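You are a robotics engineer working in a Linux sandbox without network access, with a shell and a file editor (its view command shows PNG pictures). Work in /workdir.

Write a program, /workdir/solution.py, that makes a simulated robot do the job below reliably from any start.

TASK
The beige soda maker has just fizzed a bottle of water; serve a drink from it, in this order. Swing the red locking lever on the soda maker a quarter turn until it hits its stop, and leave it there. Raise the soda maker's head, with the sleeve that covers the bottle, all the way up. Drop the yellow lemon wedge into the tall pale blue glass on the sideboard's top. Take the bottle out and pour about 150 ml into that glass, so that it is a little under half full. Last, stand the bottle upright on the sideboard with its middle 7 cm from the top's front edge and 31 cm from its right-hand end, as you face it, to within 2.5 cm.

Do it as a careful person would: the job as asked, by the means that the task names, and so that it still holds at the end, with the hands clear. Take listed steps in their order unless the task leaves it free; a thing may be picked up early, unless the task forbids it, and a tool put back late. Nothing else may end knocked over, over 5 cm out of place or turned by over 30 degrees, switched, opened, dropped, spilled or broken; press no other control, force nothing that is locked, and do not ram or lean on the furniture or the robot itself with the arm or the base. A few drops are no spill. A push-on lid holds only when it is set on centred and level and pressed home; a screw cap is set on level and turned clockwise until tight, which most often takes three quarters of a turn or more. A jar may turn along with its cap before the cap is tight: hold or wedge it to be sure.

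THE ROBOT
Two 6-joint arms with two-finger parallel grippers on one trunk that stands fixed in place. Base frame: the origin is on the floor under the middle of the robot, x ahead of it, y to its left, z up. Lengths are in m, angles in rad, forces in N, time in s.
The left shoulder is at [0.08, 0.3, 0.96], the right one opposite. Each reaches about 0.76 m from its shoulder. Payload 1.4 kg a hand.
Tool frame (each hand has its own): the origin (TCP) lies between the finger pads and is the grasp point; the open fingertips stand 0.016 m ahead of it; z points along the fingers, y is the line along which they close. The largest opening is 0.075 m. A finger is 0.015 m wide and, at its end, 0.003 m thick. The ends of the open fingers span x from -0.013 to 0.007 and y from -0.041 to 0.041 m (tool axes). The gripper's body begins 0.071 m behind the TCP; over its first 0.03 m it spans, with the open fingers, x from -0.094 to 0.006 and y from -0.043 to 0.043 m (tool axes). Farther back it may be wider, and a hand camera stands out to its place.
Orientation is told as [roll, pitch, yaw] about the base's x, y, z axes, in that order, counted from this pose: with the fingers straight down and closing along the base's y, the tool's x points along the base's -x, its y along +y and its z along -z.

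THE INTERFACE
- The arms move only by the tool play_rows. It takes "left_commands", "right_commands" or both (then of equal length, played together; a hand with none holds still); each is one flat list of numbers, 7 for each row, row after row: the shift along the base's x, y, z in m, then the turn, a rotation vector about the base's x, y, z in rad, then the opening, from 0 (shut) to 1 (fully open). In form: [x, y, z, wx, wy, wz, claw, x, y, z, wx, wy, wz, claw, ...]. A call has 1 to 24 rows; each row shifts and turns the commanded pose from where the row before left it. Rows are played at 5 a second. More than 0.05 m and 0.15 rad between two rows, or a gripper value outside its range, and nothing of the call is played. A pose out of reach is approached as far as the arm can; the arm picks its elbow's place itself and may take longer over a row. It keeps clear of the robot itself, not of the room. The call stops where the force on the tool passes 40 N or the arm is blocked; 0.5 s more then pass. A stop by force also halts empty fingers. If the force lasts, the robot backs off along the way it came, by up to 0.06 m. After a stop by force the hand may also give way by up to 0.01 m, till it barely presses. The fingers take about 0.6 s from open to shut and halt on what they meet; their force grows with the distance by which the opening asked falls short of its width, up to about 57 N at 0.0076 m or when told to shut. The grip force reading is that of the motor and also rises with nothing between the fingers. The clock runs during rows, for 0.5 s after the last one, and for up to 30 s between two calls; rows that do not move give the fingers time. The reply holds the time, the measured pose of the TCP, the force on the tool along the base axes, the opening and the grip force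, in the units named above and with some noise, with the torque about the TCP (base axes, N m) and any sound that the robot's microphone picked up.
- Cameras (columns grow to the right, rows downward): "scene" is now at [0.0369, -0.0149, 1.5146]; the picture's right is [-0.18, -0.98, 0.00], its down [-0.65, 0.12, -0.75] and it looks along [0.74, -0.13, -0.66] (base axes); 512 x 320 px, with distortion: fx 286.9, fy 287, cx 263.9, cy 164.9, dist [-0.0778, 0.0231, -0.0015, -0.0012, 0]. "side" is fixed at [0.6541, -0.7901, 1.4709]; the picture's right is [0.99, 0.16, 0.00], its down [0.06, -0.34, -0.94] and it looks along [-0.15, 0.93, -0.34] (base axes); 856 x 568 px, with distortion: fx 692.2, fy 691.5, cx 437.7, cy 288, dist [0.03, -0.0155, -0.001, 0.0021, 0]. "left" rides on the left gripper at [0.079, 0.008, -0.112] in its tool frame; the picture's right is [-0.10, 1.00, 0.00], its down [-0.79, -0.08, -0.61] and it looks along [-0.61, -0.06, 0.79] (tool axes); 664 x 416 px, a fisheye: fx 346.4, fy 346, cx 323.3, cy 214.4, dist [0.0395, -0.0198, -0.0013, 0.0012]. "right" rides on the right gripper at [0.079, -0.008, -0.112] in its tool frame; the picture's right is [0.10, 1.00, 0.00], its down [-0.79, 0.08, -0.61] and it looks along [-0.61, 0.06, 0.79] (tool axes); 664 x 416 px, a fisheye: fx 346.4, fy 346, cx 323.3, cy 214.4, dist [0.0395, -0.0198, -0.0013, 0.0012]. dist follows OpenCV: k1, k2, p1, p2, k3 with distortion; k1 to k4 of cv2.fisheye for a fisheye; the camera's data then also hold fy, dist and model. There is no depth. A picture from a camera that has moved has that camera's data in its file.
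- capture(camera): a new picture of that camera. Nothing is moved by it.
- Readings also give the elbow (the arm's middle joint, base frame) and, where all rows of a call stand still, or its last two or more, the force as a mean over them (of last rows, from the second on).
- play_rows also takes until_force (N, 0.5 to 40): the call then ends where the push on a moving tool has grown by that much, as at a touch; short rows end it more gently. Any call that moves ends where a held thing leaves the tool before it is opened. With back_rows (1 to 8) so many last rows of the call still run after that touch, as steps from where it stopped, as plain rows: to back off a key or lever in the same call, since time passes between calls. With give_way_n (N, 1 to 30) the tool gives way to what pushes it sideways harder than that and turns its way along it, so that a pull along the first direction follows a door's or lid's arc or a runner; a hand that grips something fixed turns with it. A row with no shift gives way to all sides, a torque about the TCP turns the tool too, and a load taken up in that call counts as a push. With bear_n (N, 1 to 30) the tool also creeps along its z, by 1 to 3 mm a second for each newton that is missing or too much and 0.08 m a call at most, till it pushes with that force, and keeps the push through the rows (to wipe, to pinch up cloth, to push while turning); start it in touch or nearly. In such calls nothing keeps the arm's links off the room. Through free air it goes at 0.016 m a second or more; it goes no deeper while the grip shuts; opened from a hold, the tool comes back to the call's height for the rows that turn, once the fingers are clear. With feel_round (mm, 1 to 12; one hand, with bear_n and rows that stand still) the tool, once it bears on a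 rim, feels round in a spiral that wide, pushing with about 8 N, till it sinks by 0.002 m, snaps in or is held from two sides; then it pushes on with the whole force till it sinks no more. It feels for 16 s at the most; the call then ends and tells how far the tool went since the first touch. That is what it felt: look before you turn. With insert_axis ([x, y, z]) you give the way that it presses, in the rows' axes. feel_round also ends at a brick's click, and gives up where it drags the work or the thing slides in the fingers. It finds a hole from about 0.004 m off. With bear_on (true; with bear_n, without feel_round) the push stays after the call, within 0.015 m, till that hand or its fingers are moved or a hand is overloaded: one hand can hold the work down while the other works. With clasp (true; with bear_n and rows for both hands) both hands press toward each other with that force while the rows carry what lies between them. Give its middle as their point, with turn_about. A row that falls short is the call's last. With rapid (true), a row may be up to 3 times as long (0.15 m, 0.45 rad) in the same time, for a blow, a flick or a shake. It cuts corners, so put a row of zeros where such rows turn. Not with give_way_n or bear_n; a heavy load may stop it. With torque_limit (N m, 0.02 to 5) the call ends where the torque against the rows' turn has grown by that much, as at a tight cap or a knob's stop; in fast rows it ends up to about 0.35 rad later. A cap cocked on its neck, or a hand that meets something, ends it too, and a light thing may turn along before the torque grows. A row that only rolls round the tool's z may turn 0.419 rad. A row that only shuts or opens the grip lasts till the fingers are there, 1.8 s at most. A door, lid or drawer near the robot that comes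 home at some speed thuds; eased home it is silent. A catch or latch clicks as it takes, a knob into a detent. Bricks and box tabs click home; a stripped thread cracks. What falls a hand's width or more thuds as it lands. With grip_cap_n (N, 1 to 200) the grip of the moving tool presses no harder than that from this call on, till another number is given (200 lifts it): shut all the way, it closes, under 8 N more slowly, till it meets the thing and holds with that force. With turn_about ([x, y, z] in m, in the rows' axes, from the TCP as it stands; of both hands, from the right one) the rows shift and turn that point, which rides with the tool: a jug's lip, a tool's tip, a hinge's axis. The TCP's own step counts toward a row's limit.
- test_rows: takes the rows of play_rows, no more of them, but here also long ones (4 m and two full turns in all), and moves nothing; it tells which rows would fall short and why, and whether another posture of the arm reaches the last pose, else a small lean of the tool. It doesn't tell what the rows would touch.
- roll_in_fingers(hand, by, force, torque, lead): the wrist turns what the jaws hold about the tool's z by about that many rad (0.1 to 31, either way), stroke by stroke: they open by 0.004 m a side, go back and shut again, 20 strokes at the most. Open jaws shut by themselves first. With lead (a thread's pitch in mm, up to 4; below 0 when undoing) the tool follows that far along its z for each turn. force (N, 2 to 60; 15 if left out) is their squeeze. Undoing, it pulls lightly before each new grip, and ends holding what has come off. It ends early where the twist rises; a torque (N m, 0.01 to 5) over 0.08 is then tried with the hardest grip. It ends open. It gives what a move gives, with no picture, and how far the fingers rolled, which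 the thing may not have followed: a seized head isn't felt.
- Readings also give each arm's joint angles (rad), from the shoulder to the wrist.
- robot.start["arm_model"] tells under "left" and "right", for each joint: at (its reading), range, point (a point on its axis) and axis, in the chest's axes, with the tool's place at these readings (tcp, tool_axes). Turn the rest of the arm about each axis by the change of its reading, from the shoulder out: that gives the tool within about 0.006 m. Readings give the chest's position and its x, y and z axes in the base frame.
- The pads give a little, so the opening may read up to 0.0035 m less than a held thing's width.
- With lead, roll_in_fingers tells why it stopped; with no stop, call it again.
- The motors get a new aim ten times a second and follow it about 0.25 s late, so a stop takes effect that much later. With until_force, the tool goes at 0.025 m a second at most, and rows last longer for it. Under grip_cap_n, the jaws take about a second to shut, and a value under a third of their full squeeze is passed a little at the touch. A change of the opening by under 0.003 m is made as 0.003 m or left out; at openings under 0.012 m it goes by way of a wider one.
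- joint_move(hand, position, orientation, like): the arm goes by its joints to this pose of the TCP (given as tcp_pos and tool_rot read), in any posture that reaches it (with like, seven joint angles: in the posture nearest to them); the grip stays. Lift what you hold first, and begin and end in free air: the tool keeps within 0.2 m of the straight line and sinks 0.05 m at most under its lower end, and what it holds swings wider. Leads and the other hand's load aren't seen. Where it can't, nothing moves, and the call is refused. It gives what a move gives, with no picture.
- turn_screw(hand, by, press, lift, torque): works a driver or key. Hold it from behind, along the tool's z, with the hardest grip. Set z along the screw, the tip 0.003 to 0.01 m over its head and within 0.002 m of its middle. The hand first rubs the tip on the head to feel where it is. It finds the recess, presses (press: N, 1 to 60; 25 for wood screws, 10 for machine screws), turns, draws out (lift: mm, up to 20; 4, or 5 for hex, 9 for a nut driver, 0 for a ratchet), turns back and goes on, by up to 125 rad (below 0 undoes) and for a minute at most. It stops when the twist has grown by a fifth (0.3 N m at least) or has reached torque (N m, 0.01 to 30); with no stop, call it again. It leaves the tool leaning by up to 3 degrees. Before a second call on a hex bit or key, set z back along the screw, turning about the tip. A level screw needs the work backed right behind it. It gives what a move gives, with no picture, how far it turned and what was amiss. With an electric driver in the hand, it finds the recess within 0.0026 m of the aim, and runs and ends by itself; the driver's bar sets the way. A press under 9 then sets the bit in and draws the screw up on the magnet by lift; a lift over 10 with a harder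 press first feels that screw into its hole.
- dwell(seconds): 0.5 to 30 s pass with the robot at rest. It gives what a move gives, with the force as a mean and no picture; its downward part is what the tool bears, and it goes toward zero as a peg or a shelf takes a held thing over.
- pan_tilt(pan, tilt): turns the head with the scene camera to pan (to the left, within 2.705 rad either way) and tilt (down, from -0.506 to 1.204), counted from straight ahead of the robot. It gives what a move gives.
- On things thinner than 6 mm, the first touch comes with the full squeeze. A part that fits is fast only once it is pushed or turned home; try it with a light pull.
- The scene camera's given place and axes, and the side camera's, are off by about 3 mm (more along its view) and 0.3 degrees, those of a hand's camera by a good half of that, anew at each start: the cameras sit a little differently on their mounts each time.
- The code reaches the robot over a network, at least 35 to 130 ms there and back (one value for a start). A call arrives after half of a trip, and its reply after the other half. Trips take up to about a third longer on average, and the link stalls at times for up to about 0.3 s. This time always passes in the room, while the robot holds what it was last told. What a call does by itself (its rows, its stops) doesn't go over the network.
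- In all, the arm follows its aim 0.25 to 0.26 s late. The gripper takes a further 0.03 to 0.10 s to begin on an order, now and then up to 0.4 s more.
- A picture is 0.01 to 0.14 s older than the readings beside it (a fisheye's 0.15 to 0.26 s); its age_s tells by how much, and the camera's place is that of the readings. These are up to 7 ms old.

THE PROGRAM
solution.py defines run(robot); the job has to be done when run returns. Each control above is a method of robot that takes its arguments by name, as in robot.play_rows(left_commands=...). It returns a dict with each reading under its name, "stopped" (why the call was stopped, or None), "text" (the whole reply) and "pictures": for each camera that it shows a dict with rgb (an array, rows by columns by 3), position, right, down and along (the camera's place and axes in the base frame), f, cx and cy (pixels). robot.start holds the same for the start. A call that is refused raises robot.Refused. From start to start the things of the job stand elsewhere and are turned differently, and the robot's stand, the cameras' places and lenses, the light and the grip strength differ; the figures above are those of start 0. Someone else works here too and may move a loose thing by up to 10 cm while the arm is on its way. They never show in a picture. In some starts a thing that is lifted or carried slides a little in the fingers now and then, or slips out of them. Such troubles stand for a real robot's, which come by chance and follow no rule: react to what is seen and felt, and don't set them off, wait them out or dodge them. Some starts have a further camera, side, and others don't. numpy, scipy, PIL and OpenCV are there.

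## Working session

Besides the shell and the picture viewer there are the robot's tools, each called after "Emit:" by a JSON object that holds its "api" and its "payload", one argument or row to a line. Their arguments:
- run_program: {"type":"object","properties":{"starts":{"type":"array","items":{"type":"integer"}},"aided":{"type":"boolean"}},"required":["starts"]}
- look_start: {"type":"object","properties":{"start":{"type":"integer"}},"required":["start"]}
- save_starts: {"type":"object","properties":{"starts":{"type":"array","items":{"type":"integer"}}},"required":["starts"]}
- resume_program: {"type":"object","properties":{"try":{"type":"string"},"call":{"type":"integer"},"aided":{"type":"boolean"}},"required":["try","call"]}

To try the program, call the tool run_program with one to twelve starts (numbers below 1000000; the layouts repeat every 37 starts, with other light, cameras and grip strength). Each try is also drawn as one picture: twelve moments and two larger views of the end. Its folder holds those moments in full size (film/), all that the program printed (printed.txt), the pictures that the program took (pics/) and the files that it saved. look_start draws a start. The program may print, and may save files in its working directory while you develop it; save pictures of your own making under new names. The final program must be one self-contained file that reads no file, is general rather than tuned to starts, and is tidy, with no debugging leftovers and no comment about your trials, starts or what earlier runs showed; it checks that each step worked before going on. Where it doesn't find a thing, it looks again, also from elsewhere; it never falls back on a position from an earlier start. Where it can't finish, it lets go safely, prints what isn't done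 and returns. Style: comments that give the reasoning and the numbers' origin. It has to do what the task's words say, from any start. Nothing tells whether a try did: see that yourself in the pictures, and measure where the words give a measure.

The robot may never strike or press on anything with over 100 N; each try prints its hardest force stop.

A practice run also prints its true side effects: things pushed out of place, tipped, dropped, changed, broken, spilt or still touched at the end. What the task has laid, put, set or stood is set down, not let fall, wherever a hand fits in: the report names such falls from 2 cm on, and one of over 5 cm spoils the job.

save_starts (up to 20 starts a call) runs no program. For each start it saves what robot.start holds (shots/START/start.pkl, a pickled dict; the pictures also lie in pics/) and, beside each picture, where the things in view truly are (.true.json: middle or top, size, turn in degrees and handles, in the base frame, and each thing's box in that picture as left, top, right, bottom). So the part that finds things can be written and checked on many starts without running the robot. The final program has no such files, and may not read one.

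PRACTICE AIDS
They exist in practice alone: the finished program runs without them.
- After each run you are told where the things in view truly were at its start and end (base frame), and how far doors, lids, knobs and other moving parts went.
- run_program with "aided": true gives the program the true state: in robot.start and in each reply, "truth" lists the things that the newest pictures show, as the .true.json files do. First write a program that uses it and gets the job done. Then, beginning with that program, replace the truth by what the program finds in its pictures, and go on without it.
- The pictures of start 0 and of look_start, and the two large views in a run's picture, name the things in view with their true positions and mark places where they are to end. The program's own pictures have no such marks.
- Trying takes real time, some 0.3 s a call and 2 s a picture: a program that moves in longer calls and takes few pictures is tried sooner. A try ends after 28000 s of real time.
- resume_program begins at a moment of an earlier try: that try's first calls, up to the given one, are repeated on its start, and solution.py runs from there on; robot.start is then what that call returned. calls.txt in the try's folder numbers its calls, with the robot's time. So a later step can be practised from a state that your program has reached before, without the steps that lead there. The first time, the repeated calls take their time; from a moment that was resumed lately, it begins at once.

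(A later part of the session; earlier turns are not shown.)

```bash
cd /workdir && ls -la . src dev && wc -l src/*.py && cat build.sh && cat src/0*.py src/10_geom.py
```

```text
.:
total 104
drwxr-xr-x 10 agent agent  4096 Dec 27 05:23 .
drwxr-xr-x 22 root  root   4096 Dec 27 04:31 ..
drwxr-xr-x  2 agent agent  4096 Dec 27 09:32 __pycache__
-rwxr-xr-x  1 agent agent   282 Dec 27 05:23 build.sh
drwxr-xr-x  3 agent agent  4096 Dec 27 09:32 dev
-rw-r--r--  1 agent agent  3177 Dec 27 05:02 geo.py
-rw-r--r--  1 agent agent   611 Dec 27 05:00 mont.py
drwxr-xr-x  2 agent agent  4096 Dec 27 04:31 pics
drwxr-xr-x 35 agent agent  4096 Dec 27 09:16 runs
drwxr-xr-x 42 agent agent  4096 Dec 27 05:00 shots
-rw-r--r--  1 agent agent 46670 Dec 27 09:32 solution.py
drwxr-xr-x  2 agent agent  4096 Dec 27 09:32 src
drwxr-xr-x  3 agent agent  4096 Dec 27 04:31 start0
-rw-r--r--  1 agent agent   690 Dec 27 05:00 tab.py
drwxr-xr-x  2 agent agent  4096 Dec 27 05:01 v

dev:
total 156
drwxr-xr-x  3 agent agent  4096 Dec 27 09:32 .
drwxr-xr-x 10 agent agent  4096 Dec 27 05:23 ..
drwxr-xr-x  2 agent agent  4096 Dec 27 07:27 __pycache__
-rw-r--r--  1 agent agent  2731 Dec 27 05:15 calib.py
-rw-r--r--  1 agent agent  2115 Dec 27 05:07 devlib.py
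-rw-r--r--  1 agent agent  2857 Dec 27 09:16 e1.py
-rw-r--r--  1 agent agent  1586 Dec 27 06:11 e_both.py
-rw-r--r--  1 agent agent  2888 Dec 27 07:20 exp_common.py
-rw-r--r--  1 agent agent  6807 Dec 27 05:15 fit.py
-rw-r--r--  1 agent agent  1492 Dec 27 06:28 fric.py
-rw-r--r--  1 agent agent  1792 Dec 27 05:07 kin.py
-rw-r--r--  1 agent agent   969 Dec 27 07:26 lag.py
-rw-r--r--  1 agent agent  1236 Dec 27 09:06 lev.py
-rw-r--r--  1 agent agent  1094 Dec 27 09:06 lev2.py
-rw-r--r--  1 agent agent  1103 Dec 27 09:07 lev3.py
-rw-r--r--  1 agent agent  1657 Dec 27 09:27 lev4.py
-rw-r--r--  1 agent agent   908 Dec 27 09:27 lev5.py
-rw-r--r--  1 agent agent  2395 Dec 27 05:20 lever_search.py
-rw-r--r--  1 agent agent 40925 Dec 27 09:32 lib.py
-rw-r--r--  1 agent agent  2762 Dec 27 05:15 model.py
-rw-r--r--  1 agent agent  1638 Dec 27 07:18 offs.py
-rw-r--r--  1 agent agent  2268 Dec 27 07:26 rec.py
-rw-r--r--  1 agent agent   997 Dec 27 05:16 shape.json
-rw-r--r--  1 agent agent   997 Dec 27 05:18 shape1.json
-rw-r--r--  1 agent agent   855 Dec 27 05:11 show.py
-rw-r--r--  1 agent agent   381 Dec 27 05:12 t1.py
-rw-r--r--  1 agent agent   790 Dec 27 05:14 t2.py
-rw-r--r--  1 agent agent   916 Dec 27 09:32 t_scene.py
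-rw-r--r--  1 agent agent   497 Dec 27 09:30 truth.py

src:
total 60
drwxr-xr-x  2 agent agent  4096 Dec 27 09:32 .
drwxr-xr-x 10 agent agent  4096 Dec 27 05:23 ..
-rw-r--r--  1 agent agent 10891 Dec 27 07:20 10_geom.py
-rw-r--r--  1 agent agent 13297 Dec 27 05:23 20_vision.py
-rw-r--r--  1 agent agent  4158 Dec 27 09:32 25_things.py
-rw-r--r--  1 agent agent  9104 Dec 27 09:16 30_arm.py
-rw-r--r--  1 agent agent  3475 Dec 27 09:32 40_finding.py
  259 src/10_geom.py
  254 src/20_vision.py
   78 src/25_things.py
  174 src/30_arm.py
   71 src/40_finding.py
  836 total
#!/bin/bash
# build.sh exp.py : library + experiment ; build.sh : the final program
cd /workdir
if [ -n "$1" ]; then cat $(ls src/[0-8]*.py) "$1" > solution.py; else cat src/*.py > solution.py; fi
cat $(ls src/[0-8]*.py) > dev/lib.py
python3 -m py_compile solution.py && echo built
import itertools

import cv2
import numpy as np
from scipy.ndimage import maximum_filter
from scipy.spatial import ConvexHull
from scipy.spatial.transform import Rotation


class Trouble(Exception):
    """A step that can't be done or didn't work."""


# ---------------------------------------------------------------- small geometry

UP = np.array([0.0, 0.0, 1.0])
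deg = np.radians


def unit(v):
    return v / (np.linalg.norm(v, axis=-1, keepdims=True) + 1e-12)


def turn(v):
    return Rotation.from_rotvec(v).as_matrix()


def turn_of(R):
    return Rotation.from_matrix(R).as_rotvec()


def about(axis, angle):
    """Rotation about the x (0), y (1) or z (2) axis; the angle may be an array."""
    c, s = np.cos(angle), np.sin(angle)
    R = np.zeros(np.shape(angle) + (3, 3))
    i, j = (axis + 1) % 3, (axis + 2) % 3
    R[..., axis, axis], R[..., i, i], R[..., j, j], R[..., j, i], R[..., i, j] = 1, c, c, s, -s
    return R


def heading(angle):
    return np.array([np.cos(angle), np.sin(angle), 0.0])


def wrap(angle):
    return (angle + np.pi) % (2 * np.pi) - np.pi


FINGERS_DOWN = np.diag([-1.0, 1.0, -1.0])


def aim(yaw, pitch, roll=0.0):
    """Tool axes with the fingers along yaw, pitch above level; at roll 0 the camera hangs below."""
    return about(2, yaw) @ about(1, -np.pi / 2 - pitch) @ FINGERS_DOWN @ about(2, roll)


def between(a, b, step=0.01, angle=0.06):
    """Poses (place, axes) on the straight way from a to b, without a."""
    d, w = b[0] - a[0], turn_of(b[1] @ a[1].T)
    n = max(1, int(np.ceil(max(np.linalg.norm(d) / step, np.linalg.norm(w) / angle))))
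    return [(a[0] + d * k / n, turn(w * k / n) @ a[1]) for k in range(1, n + 1)]


def along(poses, step=0.01, angle=0.06):
    return poses[:1] + [p for a, b in zip(poses, poses[1:]) for p in between(a, b, step, angle)]


# ---------------------------------------------------------------- the arms' kinematics and shape
# Lengths and ranges are those of robot.start["arm_model"], without its idle third joint.

SIDE = {"left": 1.0, "right": -1.0}
UPPER_ARM, FOREARM, FOREARM_KINK, WRIST = 0.264, 0.2522, 0.240, 0.0741
WRIST_TO_TCP = np.array([0.0441, 0.0, 0.1662])
JOINT_LOW = np.array([-2.583, -1.536, 0.035, -1.536, 0.035, -2.059])
JOINT_HIGH = np.array([3.019, 2.059, 3.054, 1.536, 3.107, 2.059])
FULL_GAP = 0.075


def mount(side):
    return np.array([0.06, 0.3 * SIDE[side], 0.96])


def bearing(side, point):
    d = point - mount(side)
    return np.arctan2(d[1], d[0])


def stance_of(side, poses):
    """Each pose as the arm's swing, the knuckle's reach and height, and the wrist's pitch, yaw and roll."""
    P, R = np.array([p[0] for p in poses]), np.array([p[1] for p in poses])
    W = P - R @ WRIST_TO_TCP - mount(side)
    swing = np.arctan2(W[:, 1], W[:, 0])
    R = about(2, -swing) @ R
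    x, z = R[:, :, 0], R[:, :, 2]
    tip = (np.arctan2(z[:, 0], z[:, 2]) + np.pi / 2) % (2 * np.pi) - np.pi / 2
    x0 = np.stack([np.cos(tip), 0 * tip, -np.sin(tip)], 1)
    return np.stack([swing, np.hypot(W[:, 0], W[:, 1]) - WRIST * np.sin(tip), W[:, 2] - WRIST * np.cos(tip), tip,
                     np.arcsin(np.clip(z[:, 1], -1, 1)),
                     np.arctan2((x * np.cross(z, x0)).sum(1), (x * x0).sum(1))], 1)


def poses_of(side, stances):
    swing, r, h, tip, yaw, roll = np.transpose(stances)
    R = about(2, swing) @ about(1, tip) @ about(0, -yaw) @ about(2, roll)
    r, h = r + WRIST * np.sin(tip), h + WRIST * np.cos(tip)
    return list(zip(mount(side) + np.stack([r * np.cos(swing), r * np.sin(swing), h], 1) + R @ WRIST_TO_TCP, R))


def joints_for(side, poses):
    """Joint angles (elbow up) for each pose, and the spare reach in m (below 0: out of reach)."""
    s, (swing, r, h, tip, yaw, roll) = SIDE[side], stance_of(side, poses).T
    span = np.hypot(r - 0.02, h)
    bend = np.arccos(np.clip((span ** 2 - UPPER_ARM ** 2 - FOREARM ** 2) / (2 * UPPER_ARM * FOREARM), -1, 1))
    lean = np.arctan2(r - 0.02, h) - np.arctan2(FOREARM * np.sin(bend), UPPER_ARM + FOREARM * np.cos(bend))
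    Q = np.stack([-s * swing, lean, bend + FOREARM_KINK, tip - lean - bend - FOREARM_KINK,
                  np.pi / 2 + s * yaw, -s * roll], 1)
    # A radian short of a joint's end counts like 0.1 m of reach.
    spare = np.minimum(UPPER_ARM + FOREARM - span, 0.1 * np.minimum(Q - JOINT_LOW, JOINT_HIGH - Q).min(1))
    return Q, spare


def links_at(side, Q):
    """The TCP's places and axes for rows of joint angles, and balls that fill the arm up to the wrist."""
    s, Q = SIDE[side], np.atleast_2d(Q)
    swing = about(2, -s * Q[:, 0])

    def ray_at(angle):
        return (swing @ np.stack([np.sin(angle), 0 * angle, np.cos(angle)], 1)[..., None])[..., 0]

    tip = Q[:, 1] + Q[:, 2] + Q[:, 3]
    shoulder = mount(side) + 0.02 * swing[:, :, 0]
    elbow = shoulder + UPPER_ARM * ray_at(Q[:, 1])
    knuckle = elbow + FOREARM * ray_at(Q[:, 1] + Q[:, 2] - FOREARM_KINK)
    wrist = knuckle + WRIST * ray_at(tip)
    R = swing @ about(1, tip) @ about(0, -s * (Q[:, 4] - np.pi / 2)) @ about(2, -s * Q[:, 5])
    heel, outward = elbow + 0.06 * ray_at(Q[:, 1] + Q[:, 2] - np.pi / 2), ray_at(tip - np.pi / 2)
    balls = [shoulder + (elbow - shoulder) * t for t in (0.35, 0.55, 0.75, 1.0)]
    balls += [heel + (knuckle - heel) * t for t in np.linspace(0, 1, 7)]
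    balls += [(knuckle + wrist) / 2, wrist + 0.045 * outward, wrist + 0.07 * outward]
    return wrist + R @ WRIST_TO_TCP, R, np.stack(balls, 1)


# Radii of those balls, measured in pictures: upper arm, elbow, forearm, wrist and its motor.
LINK_RADII = np.array([0.04] * 3 + [0.055] + [0.04] * 7 + [0.038, 0.04, 0.04])
# Sections of a finger, measured likewise: z, x from, x to, thickness. It is a tapering plate.
FINGER = np.array([[0.016, -0.009, 0.006, 0.003], [-0.012, -0.028, 0.008, 0.007],
                   [-0.055, -0.060, 0.011, 0.024], [-0.080, -0.075, 0.011, 0.024]])


def finger_points(gap, sign, depths=FINGER[:, 0], across=2):
    cut = [[np.interp(-z, -FINGER[:, 0], FINGER[:, k]) for k in (1, 2, 3)] for z in depths]
    return np.array([[x, sign * y, z] for z, (x0, x1, thick) in zip(depths, cut)
                     for x in np.linspace(x0, x1, across) for y in (gap / 2, gap / 2 + thick)])


def hand_balls(side, gap):
    """Balls (x, y, z, radius in the tool frame) that fill a hand: fingers, body, motor and camera."""
    depths = [0.016, 0.004, -0.012, -0.026, -0.04, -0.055, -0.07]
    balls = [[*p, 0.001] for sign in (1, -1) for p in finger_points(gap, sign, depths, 3)]
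    balls += [[x, y, -0.086, 0.016] for x in (-0.079, -0.056, -0.032, -0.009) for y in (-0.028, 0, 0.028)]
    balls += [[-0.044, 0, z, 0.036] for z in (-0.115, -0.145, -0.175)]
    balls += [[x, 0.005 * SIDE[side], -0.122, 0.009] for x in (0.0, 0.017, 0.034, 0.051, 0.068)]
    return np.array(balls + [[0.086, 0.008 * SIDE[side], -0.12, 0.021]])


# ---------------------------------------------------------------- what is in the way

def block(middle, yaw, half_a, half_b, low, high, corner=0.0):
    """An upright box with rounded upright edges, as a row of numbers."""
    return [middle[0], middle[1], yaw, half_a, half_b, low, high, corner]


def post(middle, radius, low, high):
    return block(middle, 0.0, radius, radius, low, high, radius)


def distance_to(blocks, P):
    """Signed distance from each point to the nearest block."""
    x, y, yaw, half_a, half_b, low, high, corner = np.asarray(blocks).T
    dx, dy = P[..., 0, None] - x, P[..., 1, None] - y
    a = np.abs(dx * np.cos(yaw) + dy * np.sin(yaw)) - half_a + corner
    b = np.abs(dy * np.cos(yaw) - dx * np.sin(yaw)) - half_b + corner
    flat = np.hypot(np.maximum(a, 0), np.maximum(b, 0)) + np.minimum(np.maximum(a, b), 0) - corner
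    tall = np.maximum(low - P[..., 2, None], P[..., 2, None] - high)
    return (np.hypot(np.maximum(flat, 0), np.maximum(tall, 0)) + np.minimum(np.maximum(flat, tall), 0)).min(-1)


def clearance(side, Q, balls, blocks):
    """For each row of joint angles, the least gap between the blocks and the arm with these tool balls."""
    P, R, links = links_at(side, Q)
    tool = P[:, None] + balls[:, :3] @ R.transpose(0, 2, 1)
    return np.minimum((distance_to(blocks, tool) - balls[:, 3]).min(1),
                      (distance_to(blocks, links) - LINK_RADII).min(1))


JOINT_WEIGHT = np.array([0.6, 0.55, 0.45, 0.25, 0.2, 0.13])  # m that the hand sweeps per radian


def joint_line(a, b, step=0.015):
    return np.linspace(a, b, 2 + int(np.abs((b - a) * JOINT_WEIGHT).sum() / step))


def find_way(start, goal, room, wanted):
    """Corners of a way through joint space on which room(Q) stays at wanted, or None (RRT-Connect).

    Near an end that has less room than that, the way only has to gain room as it leaves."""
    ends = [(q, room(q[None])[0] - 0.004) for q in (start, goal)]

    def free_steps(a, b):
        Q = joint_line(a, b)
        need = np.min([np.full(len(Q), wanted)] + [had + 0.06 * np.abs((Q - q) * JOINT_WEIGHT).sum(1)
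                                                   for q, had in ends], 0)
        bad = np.nonzero(room(Q) < need)[0]
        return Q, len(Q) if not len(bad) else bad[0]

    def is_free(a, b):
        Q, n = free_steps(a, b)
        return n == len(Q)

    if is_free(start, goal):
        return [start, goal]
    rng = np.random.default_rng(0)
    trees, way = [[(start, -1)], [(goal, -1)]], None
    for k in range(1200):
        target = start + (goal - start) * rng.random() + rng.normal(size=6) * [0.3, 0.6, 0.6, 0.6, 0.4, 0.4]
        target = np.clip(target, JOINT_LOW + 0.08, JOINT_HIGH - 0.08)
        target[2] = max(target[2], FOREARM_KINK + 0.2)
        reached = []
        for tree in (trees[k % 2], trees[1 - k % 2]):
            near = int(np.argmin([np.abs((q - target) * JOINT_WEIGHT).sum() for q, _ in tree]))
            Q, n = free_steps(tree[near][0], target)
            if n < len(Q) and n < 4:
                break
            reached.append(n == len(Q))
            target = Q[n - 1 if n == len(Q) else n - 2]
            tree.append((target, near))
        if len(reached) == 2 and reached[1]:
            halves = []
            for tree in trees:
                chain, i = [], len(tree) - 1
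                while i >= 0:
                    chain.append(tree[i][0])
                    i = tree[i][1]
                halves.append(chain)
            way = halves[0][::-1] + halves[1][1:]
            break
    if way is None:
        return None
    Q = np.concatenate([joint_line(a, b, 0.03) for a, b in zip(way, way[1:])])
    for _ in range(2):  # cut the corners, from either end in turn
        way, i = [Q[0]], 0
        while i < len(Q) - 1:
            i = next((j for j in range(len(Q) - 1, i + 1, -2) if is_free(Q[i], Q[j])), i + 1)
            way.append(Q[i])
        way = way[::-1]
        Q = np.concatenate([joint_line(a, b, 0.03) for a, b in zip(way, way[1:])])
    return way

cat: 'src/0*.py': No such file or directory
```

```bash
cd /workdir && cat src/20_vision.py src/25_things.py
```

```text
# ---------------------------------------------------------------- pictures

class View:
    """A picture with its camera. hidden marks pixels that show the robot itself."""

    def __init__(self, camera):
        self.rgb, self.f = camera["rgb"], camera["f"]
        self.eye = np.asarray(camera["position"], float)
        self.axes = np.array([camera["right"], camera["down"], camera["along"]], float)
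        self.focal = np.array([self.f, camera.get("fy", self.f)])
        self.centre = np.array([camera["cx"], camera["cy"]])
        self.fisheye = camera.get("model") == "fisheye"
        self.k = np.r_[camera.get("dist", []), np.zeros(5)]
        self.height, self.width = self.rgb.shape[:2]
        self.hidden = np.zeros((self.height, self.width), np.uint8)
        # Logarithms make the light's strength and cast drop out of all differences.
        # The channels are brightness, red against blue, and green against the two.
        r, g, b = np.moveaxis(np.log(self.rgb.astype(np.float32) + 12), 2, 0)
        self.tones = cv2.GaussianBlur(np.dstack([(r + g + b) / 3, 2 * (r - b), 2 * g - r - b]), (0, 0), 0.7)
        self._edges = None

    def _bend(self, a, b):
        k1, k2, p1, p2, k3 = self.k[:5]
        rr = a * a + b * b
        return (1 + rr * (k1 + rr * (k2 + rr * k3)), 2 * p1 * a * b + p2 * (rr + 2 * a * a),
                p1 * (rr + 2 * b * b) + 2 * p2 * a * b)

    def _swell(self, angle):
        return np.polyval([*self.k[3::-1], 1], angle * angle)

    def pixel(self, P):
        x, y, z = np.moveaxis((np.asarray(P) - self.eye) @ self.axes.T, -1, 0)
        if self.fisheye:
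            r = np.hypot(x, y) + 1e-12
            angle = np.minimum(np.arctan2(r, z), 1.6)
            u, v = np.array([x, y]) / r * angle * self._swell(angle)
        else:
            z = np.maximum(z, 0.4 * np.hypot(x, y) + 1e-6)  # the lens model holds only near the picture
            scale, du, dv = self._bend(x / z, y / z)
            u, v = x / z * scale + du, y / z * scale + dv
        return np.stack([u, v], -1) * self.focal + self.centre

    def ray(self, pixels):
        u, v = np.moveaxis((np.asarray(pixels, float) - self.centre) / self.focal, -1, 0)
        if self.fisheye:
            angle = r = np.hypot(u, v) + 1e-12
            for _ in range(10):
                angle = r / self._swell(angle)
            d = [u / r * np.sin(angle), v / r * np.sin(angle), np.cos(angle)]
        else:
            a, b = u, v
            for _ in range(20):
                scale, du, dv = self._bend(a, b)
                a, b = (u - du) / scale, (v - dv) / scale
            d = [a, b, np.ones_like(a)]
        return unit(np.stack(d, -1) @ self.axes)

    def on_level(self, pixels, z):
        d = self.ray(pixels)
        return self.eye + d * (z - self.eye[2]) / d[..., 2:]

    def correct(self, shift, twist):
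        """Move the camera to where it was found to be."""
        self.eye, self.axes = self.eye + shift, self.axes @ twist.T

    def sample(self, pixels, image=None):
        q = np.asarray(pixels, np.float32)
        return cv2.remap(self.tones if image is None else image, q[..., 0], q[..., 1], cv2.INTER_LINEAR,
                         borderMode=cv2.BORDER_REPLICATE)

    def shows(self, pixels, margin=3):
        u, v = np.moveaxis(np.round(pixels).astype(int), -1, 0)
        inside = (u >= margin) & (u < self.width - margin) & (v >= margin) & (v < self.height - margin)
        return inside & (self.hidden[np.clip(v, 0, self.height - 1), np.clip(u, 0, self.width - 1)] == 0)

    def rim(self, solid):
        """Indices of the corners on a convex solid's outline."""
        d = solid - self.eye
        w = unit(unit(d).mean(0))
        u = unit(np.cross(w, [0.01, 0.02, 1.0]))
        flat = np.stack([d @ u, d @ np.cross(w, u)], 1) / np.maximum(d @ w, 1e-3)[:, None]
        return ConvexHull(flat, qhull_options="QJ").vertices

    def cover(self, solid, grow=0):
        """Mask of the pixels that a convex solid covers."""
        corners = solid[self.rim(solid)]
        loop = np.linspace(corners, np.roll(corners, -1, 0), 8, endpoint=False, axis=1).reshape(-1, 3)
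        mask = np.zeros_like(self.hidden)
        cv2.fillPoly(mask, [np.round(self.pixel(loop)).astype(np.int32)], 1)
        return cv2.dilate(mask, np.ones((2 * grow + 1,) * 2, np.uint8))

    def edges(self):
        """Twelve maps, one per direction, of how clear an edge across that direction is (0 to 1)."""
        if self._edges is None:
            soft = cv2.GaussianBlur(self.tones, (0, 0), 0.8)
            gx, gy = cv2.Sobel(soft, -1, 1, 0) / 8, cv2.Sobel(soft, -1, 0, 1) / 8
            size = [np.linalg.norm(gx * np.float32(np.cos(t)) + gy * np.float32(np.sin(t)), axis=2)
                    for t in np.arange(12) * np.pi / 12]
            lead = [np.maximum(size[k] - 1.5 * size[k - 6], 0) * (self.hidden == 0) for k in range(12)]
            self._edges = np.array([cv2.GaussianBlur(e / (e + 0.03), (0, 0), 1.2) for e in lead])
        return self._edges

    def blobs(self, mask, least):
        """The pixels (u, v) of each patch of the mask, largest first."""
        count, labels, stats, _ = cv2.connectedComponentsWithStats((mask & (self.hidden == 0)).astype(np.uint8))
        order = sorted((k for k in range(1, count) if stats[k, 4] >= least), key=lambda k: -stats[k, 4])
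        return [np.argwhere(labels == k)[:, ::-1] for k in order]


# ---------------------------------------------------------------- fitting shapes to a picture's edges
# A shape is a function from a few numbers (place, turn, ...) to named convex solids. Those whose
# name begins with "clear" hide nothing.

def rounded_box(a, b, z, corner=0.0, edge=0.0):
    """Corners of a box over the ranges a, b, z; corner rounds its upright edges, edge its level ones."""
    steps = [(edge - edge * np.cos(t), edge - edge * np.sin(t)) for t in (deg([0, 45, 90]) if edge else [0])]
    middles = [(a[1] - corner, b[1] - corner), (a[0] + corner, b[1] - corner),
               (a[0] + corner, b[0] + corner), (a[1] - corner, b[0] + corner)]
    return np.array([[ma + (corner - inset) * np.cos(t), mb + (corner - inset) * np.sin(t), level]
                     for rise, inset in steps for level in (z[0] + rise, z[1] - rise)
                     for k, (ma, mb) in enumerate(middles)
                     for t in deg(90 * k + np.linspace(0, 90, 5 if corner else 1))])


def lathe(*profile):
    """Corners of a round solid from (radius, height) pairs."""
    t = np.arange(32) * np.pi / 16
    return np.concatenate([np.stack([r * np.cos(t), r * np.sin(t), z + 0 * t], 1) for r, z in profile])


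def behind(solid, eye, P):
    """Which points the solid hides from the eye. It counts 1.5 mm smaller, so as not to hide its own skin."""
    planes = ConvexHull(solid).equations
    near, far = (Q @ planes[:, :3].T + planes[:, 3] + 0.0015 for Q in (eye, P))
    t = near / (near - far + 1e-12)
    enters, leaves = np.where((near > 0) & (far < 0), t, 0).max(1), np.where((near < 0) & (far > 0), t, 1).min(1)
    return (enters < leaves) & ~((near > 0) & (far > 0)).any(1)


class Outline:
    """Points along the visible outlines of solids, which can be followed as the solids move."""

    def __init__(self, view, solids, spacing):
        self.view, rows, first = view, [], 0
        for k, solid in enumerate(solids.values()):
            i = view.rim(solid)
            j, d = np.roll(i, -1), solid - view.eye
            length = np.linalg.norm(unit(d[j]) - unit(d[i]), axis=1) * view.f
            ends = np.r_[0, np.cumsum(length)]
            s = np.arange(spacing / 2, ends[-1], spacing)
            e = np.searchsorted(ends, s) - 1
            t, far = (s - ends[e]) / length[e], np.linalg.norm(d, axis=1)
            t = t * far[i[e]] / (t * far[i[e]] + (1 - t) * far[j[e]])
            rows.append([i[e] + first, j[e] + first, t, np.full(len(t), k)])
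            first += len(solid)
        self.i, self.j, self.t, part = (np.concatenate(column) for column in zip(*rows))
        P = self.points(solids)
        keep = view.shows(view.pixel(P)) & ((P - view.eye) @ view.axes[2] > 0.02)
        for k, (name, solid) in enumerate(solids.items()):
            if not name.startswith("clear"):
                others = keep & (part != k)
                keep[others] = ~behind(solid, view.eye, P[others])
        self.i, self.j, self.t = self.i[keep], self.j[keep], self.t[keep]
        self.names = np.array(list(solids))[part[keep]]
        self.pixels = view.pixel(P[keep])
        self.tangents = unit(view.pixel(self.points(solids, 1e-3)) - self.pixels)
        self.normals = self.tangents @ [[0, 1], [-1, 0]]

    def points(self, solids, further=0.0):
        V = np.concatenate(list(solids.values()))
        return V[self.i] + (self.t[:, None] + further) * (V[self.j] - V[self.i])

    def slopes(self, shape, x, spread):
        """The points' pixels at x, and how far they move for one spread of each number."""
        at = [self.view.pixel(self.points(shape(x + 0.01 * dx))) for dx in np.vstack([0 * spread, np.diag(spread)])]
        return at[0], 100 * (np.stack(at[1:], 2) - at[0][..., None])

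    def steps(self, reach):
        """Along each point's normal: the offsets of the picture's edges, and their clearness (0 to 1)."""
        s = np.arange(-reach - 1, reach + 1.01, 0.5)
        across = self.pixels[:, None] + s[:, None] * self.normals[:, None]
        tones = np.mean([self.view.sample(across + a * self.tangents[:, None]) for a in (-1.5, 0, 1.5)], 0)
        g = np.linalg.norm(tones[:, 2:] - tones[:, :-2], axis=2)
        a, b, c = g[:, :-2], g[:, 1:-1], g[:, 2:]
        offsets = s[2:-2] + 0.25 * np.clip((c - a) / np.maximum(2 * b - a - c, 1e-6), -1, 1)
        return offsets, np.where((b >= a) & (b > c), b * b / (b * b + 0.04 ** 2), 0)


class Fit:
    """The numbers x found, how well each outline point lies on an edge (0 to 1), and x's uncertainty."""

    def __init__(self, x, hits=np.zeros(0), names=np.zeros(0, str), error=None):
        self.x, self.hits, self.names, self.error = x, hits, names, error
        self.score = float(hits.mean()) if len(hits) else 0.0

    def part(self, name):
        hits = self.hits[self.names == name]
        return float(hits.mean()) if len(hits) >= 4 else 0.0


def settle(view, shape, x, guess, spread, widths=(3.0, 1.8, 1.1), spacing=3.0):
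    """Pull the outline onto the edges near it, in ever narrower bands (px); guess +- spread is the prior."""
    for width in widths:
        line = Outline(view, shape(x), spacing)
        if len(line.pixels) < 10:
            return Fit(x)
        A = np.einsum("ij,ijk->ik", line.normals, line.slopes(shape, x, spread)[1])
        offsets, clearness = line.steps(int(3 * width) + 2)
        z = np.zeros(len(x))
        for _ in range(6):
            pull = clearness * np.exp(-0.5 * ((offsets - (A @ z)[:, None]) / width) ** 2)
            total = pull.sum(1)
            # Neighbouring points err alike, so four of them count as one.
            weight = total / (total + 0.25) / (4 * width ** 2)
            H = A.T @ (A * weight[:, None]) + np.eye(len(x))
            z = np.linalg.solve(H, A.T @ (weight * (pull * offsets).sum(1) / (total + 1e-9)) + (guess - x) / spread)
        x = x + z * spread
    return Fit(x, pull.max(1), line.names, np.sqrt(np.diag(np.linalg.inv(H))) * spread)


def seek(view, shape, guess, spread, reach, scales=(0.94, 1.0, 1.06), rolls=(-0.05, 0.0, 0.05), tries=3):
    """Slide the outline over the picture by up to reach px, then settle it from the best places."""
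    line = Outline(view, shape(guess), 6.0)
    if len(line.pixels) < 8:
        return Fit(guess)
    pad = reach + 40
    maps = np.pad(view.edges(), ((0, 0), (pad, pad), (pad, pad)))
    kinds = np.round(np.arctan2(line.normals[:, 1], line.normals[:, 0]) * 12 / np.pi).astype(int) % 12
    middle, places = line.pixels.mean(0), []
    for scale, roll in itertools.product(scales, rolls):
        q = middle + (line.pixels - middle) @ (scale * about(2, roll)[:2, :2]).T
        cells = np.clip(np.round(q).astype(int), -39, [view.width + 38, view.height + 38]) + pad
        match = sum(maps[k, v - reach:v + reach + 1:2, u - reach:u + reach + 1:2] for k, (u, v) in zip(kinds, cells))
        for v, u in np.argwhere((match == maximum_filter(match, 5)) & (match > 0.8 * match.max())):
            places.append((match[v, u], q + [2 * u - reach, 2 * v - reach]))
    tried, fits = [], [Fit(guess)]
    for _, q in sorted(places, key=lambda place: -place[0]):
        if len(tried) < tries and all(np.abs(q - other).max() > 5 for other in tried):
            tried.append(q)
            x = guess
            for _ in range(2):
                pixels, A = line.slopes(shape, x, spread)
                A, miss = A.reshape(-1, len(x)) / 12, (q - pixels).ravel() / 12
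                x = x + spread * np.linalg.solve(A.T @ A + np.eye(len(x)), A.T @ miss + (guess - x) / spread)
            fits.append(settle(view, shape, x, guess, spread))
    return max(fits, key=lambda fit: fit.score)


def as_seen(solids, eye, x):
    """The solids as they appear if the camera is off by the shift x[:3] and the turn x[3:6]."""
    R = turn(x[3:6])
    return {name: eye + (solid - eye - x[:3]) @ R for name, solid in solids.items()}


# ---------------------------------------------------------------- the things
# Their sizes were measured in calibrated pictures. Where they stand is always seen anew.

TOP = 0.86  # height of the sideboard's top
# The maker's frame: origin under the nozzle, a toward its back, b to its left, z from the floor.
PIVOT = np.array([0.050, -0.058, 1.185])  # the lever's shaft, at half height of its red flag
HEAD_TRAVEL = 0.135
TAB_UNDERSIDE = 1.1227
BASE_TOP = 0.874
MAKER_BODY = {
    "base": rounded_box((-0.0705, 0.160), (-0.065, 0.065), (TOP, BASE_TOP), 0.04, 0.003),
    "column": rounded_box((0.0594, 0.1557), (-0.0502, 0.0502), (BASE_TOP, 1.30), 0.0285, 0.0065),
    "rail": rounded_box((0.0577, 0.0604), (-0.0113, 0.0113), (1.09, 1.2895))}
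MAKER_HEAD = {
    "head": rounded_box((-0.0493, 0.0562), (-0.04, 0.04), (1.1124, 1.1553), 0.025, 0.0095),
    "tab": rounded_box((-0.0746, -0.0483), (-0.025, 0.025), (TAB_UNDERSIDE, 1.1326), 0.002, 0.002),
    "collar": lathe((0.0233, 1.1042), (0.0233, 1.1134))}
FLAG = rounded_box((-0.0038, 0.0038), (-0.0305, 0.018), (-0.012, 0.012), 0.002, 0.002)
# The bottle, from its foot up: body, cone and neck.
BOTTLE_R, NECK_R, SHOULDER_H, NECK_H, BOTTLE_H = 0.04, 0.0165, 0.1575, 0.213, 0.23
BOTTLE = {"clear body": lathe((BOTTLE_R, 0), (BOTTLE_R, SHOULDER_H), (NECK_R, NECK_H))}
GLASS_R, RIM, GLASS_FLOOR = 0.036, TOP + 0.13, TOP + 0.007
GLASS = {"clear glass": lathe((0.0317, TOP), (GLASS_R, RIM)), "clear rim": lathe((GLASS_R, RIM - 3e-4), (GLASS_R, RIM)),
         "clear lip": lathe((0.0337, RIM - 3e-4), (0.0337, RIM))}
SLAB, SLAB_DEPTH = 0.025, 0.5  # the sideboard's top: its thickness, and from the front edge to the wall


def moved(solids, place, yaw=0.0):
    return {name: place + solid @ about(2, yaw).T for name, solid in solids.items()}


class Maker:
    def __init__(self, x, y, yaw):
        self.origin, self.yaw = np.array([x, y, 0.0]), yaw
        self.lever, self.lift = 0.0, 0.0

    def place(self, local):
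        return self.origin + np.asarray(local) @ about(2, self.yaw).T

    def local(self, point):
        return (np.asarray(point) - self.origin) @ about(2, self.yaw)

    def solids(self, lever=None, lift=None, bottle=True):
        lever, lift = self.lever if lever is None else lever, self.lift if lift is None else lift
        parts = {**MAKER_BODY, **{name: solid + lift * UP for name, solid in MAKER_HEAD.items()},
                 "flag": PIVOT + FLAG @ about(2, lever).T}
        if bottle:
            parts.update({name: solid + BASE_TOP * UP for name, solid in BOTTLE.items()})
        return {name: self.place(solid) for name, solid in parts.items()}

    def body_blocks(self):
        return [block(self.place([0.045, 0, 0]), self.yaw, 0.115, 0.065, TOP, BASE_TOP, 0.04),
                block(self.place([0.107, 0, 0]), self.yaw, 0.05, 0.05, TOP, 1.30, 0.028),
                block(self.place([0.075, -0.055, 0]), self.yaw, 0.032, 0.014, 1.14, 1.153)]  # the lever's bracket

    def head_blocks(self, lift=None):
        """Head, fizz button, nozzle and, last, the tab."""
        z = self.lift if lift is None else lift
        return [block(self.place([0.003, 0, 0]), self.yaw, 0.053, 0.04, 1.104 + z, 1.148 + z, 0.025),
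                block(self.place([0.003, 0, 0]), self.yaw, 0.048, 0.035, 1.104 + z, 1.156 + z, 0.02),
                post(self.place([0.005, 0, 0]), 0.022, 1.15 + z, 1.164 + z),
                post(self.origin, 0.003, 0.975 + z, 1.11 + z),
                block(self.place([-0.06, 0, 0]), self.yaw, 0.015, 0.025, TAB_UNDERSIDE + z, 1.133 + z)]

    def lever_blocks(self, angle=None):
        """The red flag and the steel latch under it."""
        yaw = self.yaw + (self.lever if angle is None else angle)
        pivot, left = self.place(PIVOT), heading(yaw + np.pi / 2)
        return [block(pivot - 0.006 * left, yaw, 0.004, 0.0245, 1.173, 1.197),
                block(pivot + 0.017 * left, yaw, 0.005, 0.023, 1.156, 1.168)]


def bottle_blocks(foot):
    z = foot[2]
    return [post(foot, BOTTLE_R, z, z + 0.172), post(foot, 0.034, z, z + 0.192), post(foot, 0.026, z, z + NECK_H),
            post(foot, NECK_R, z, z + BOTTLE_H)]
```

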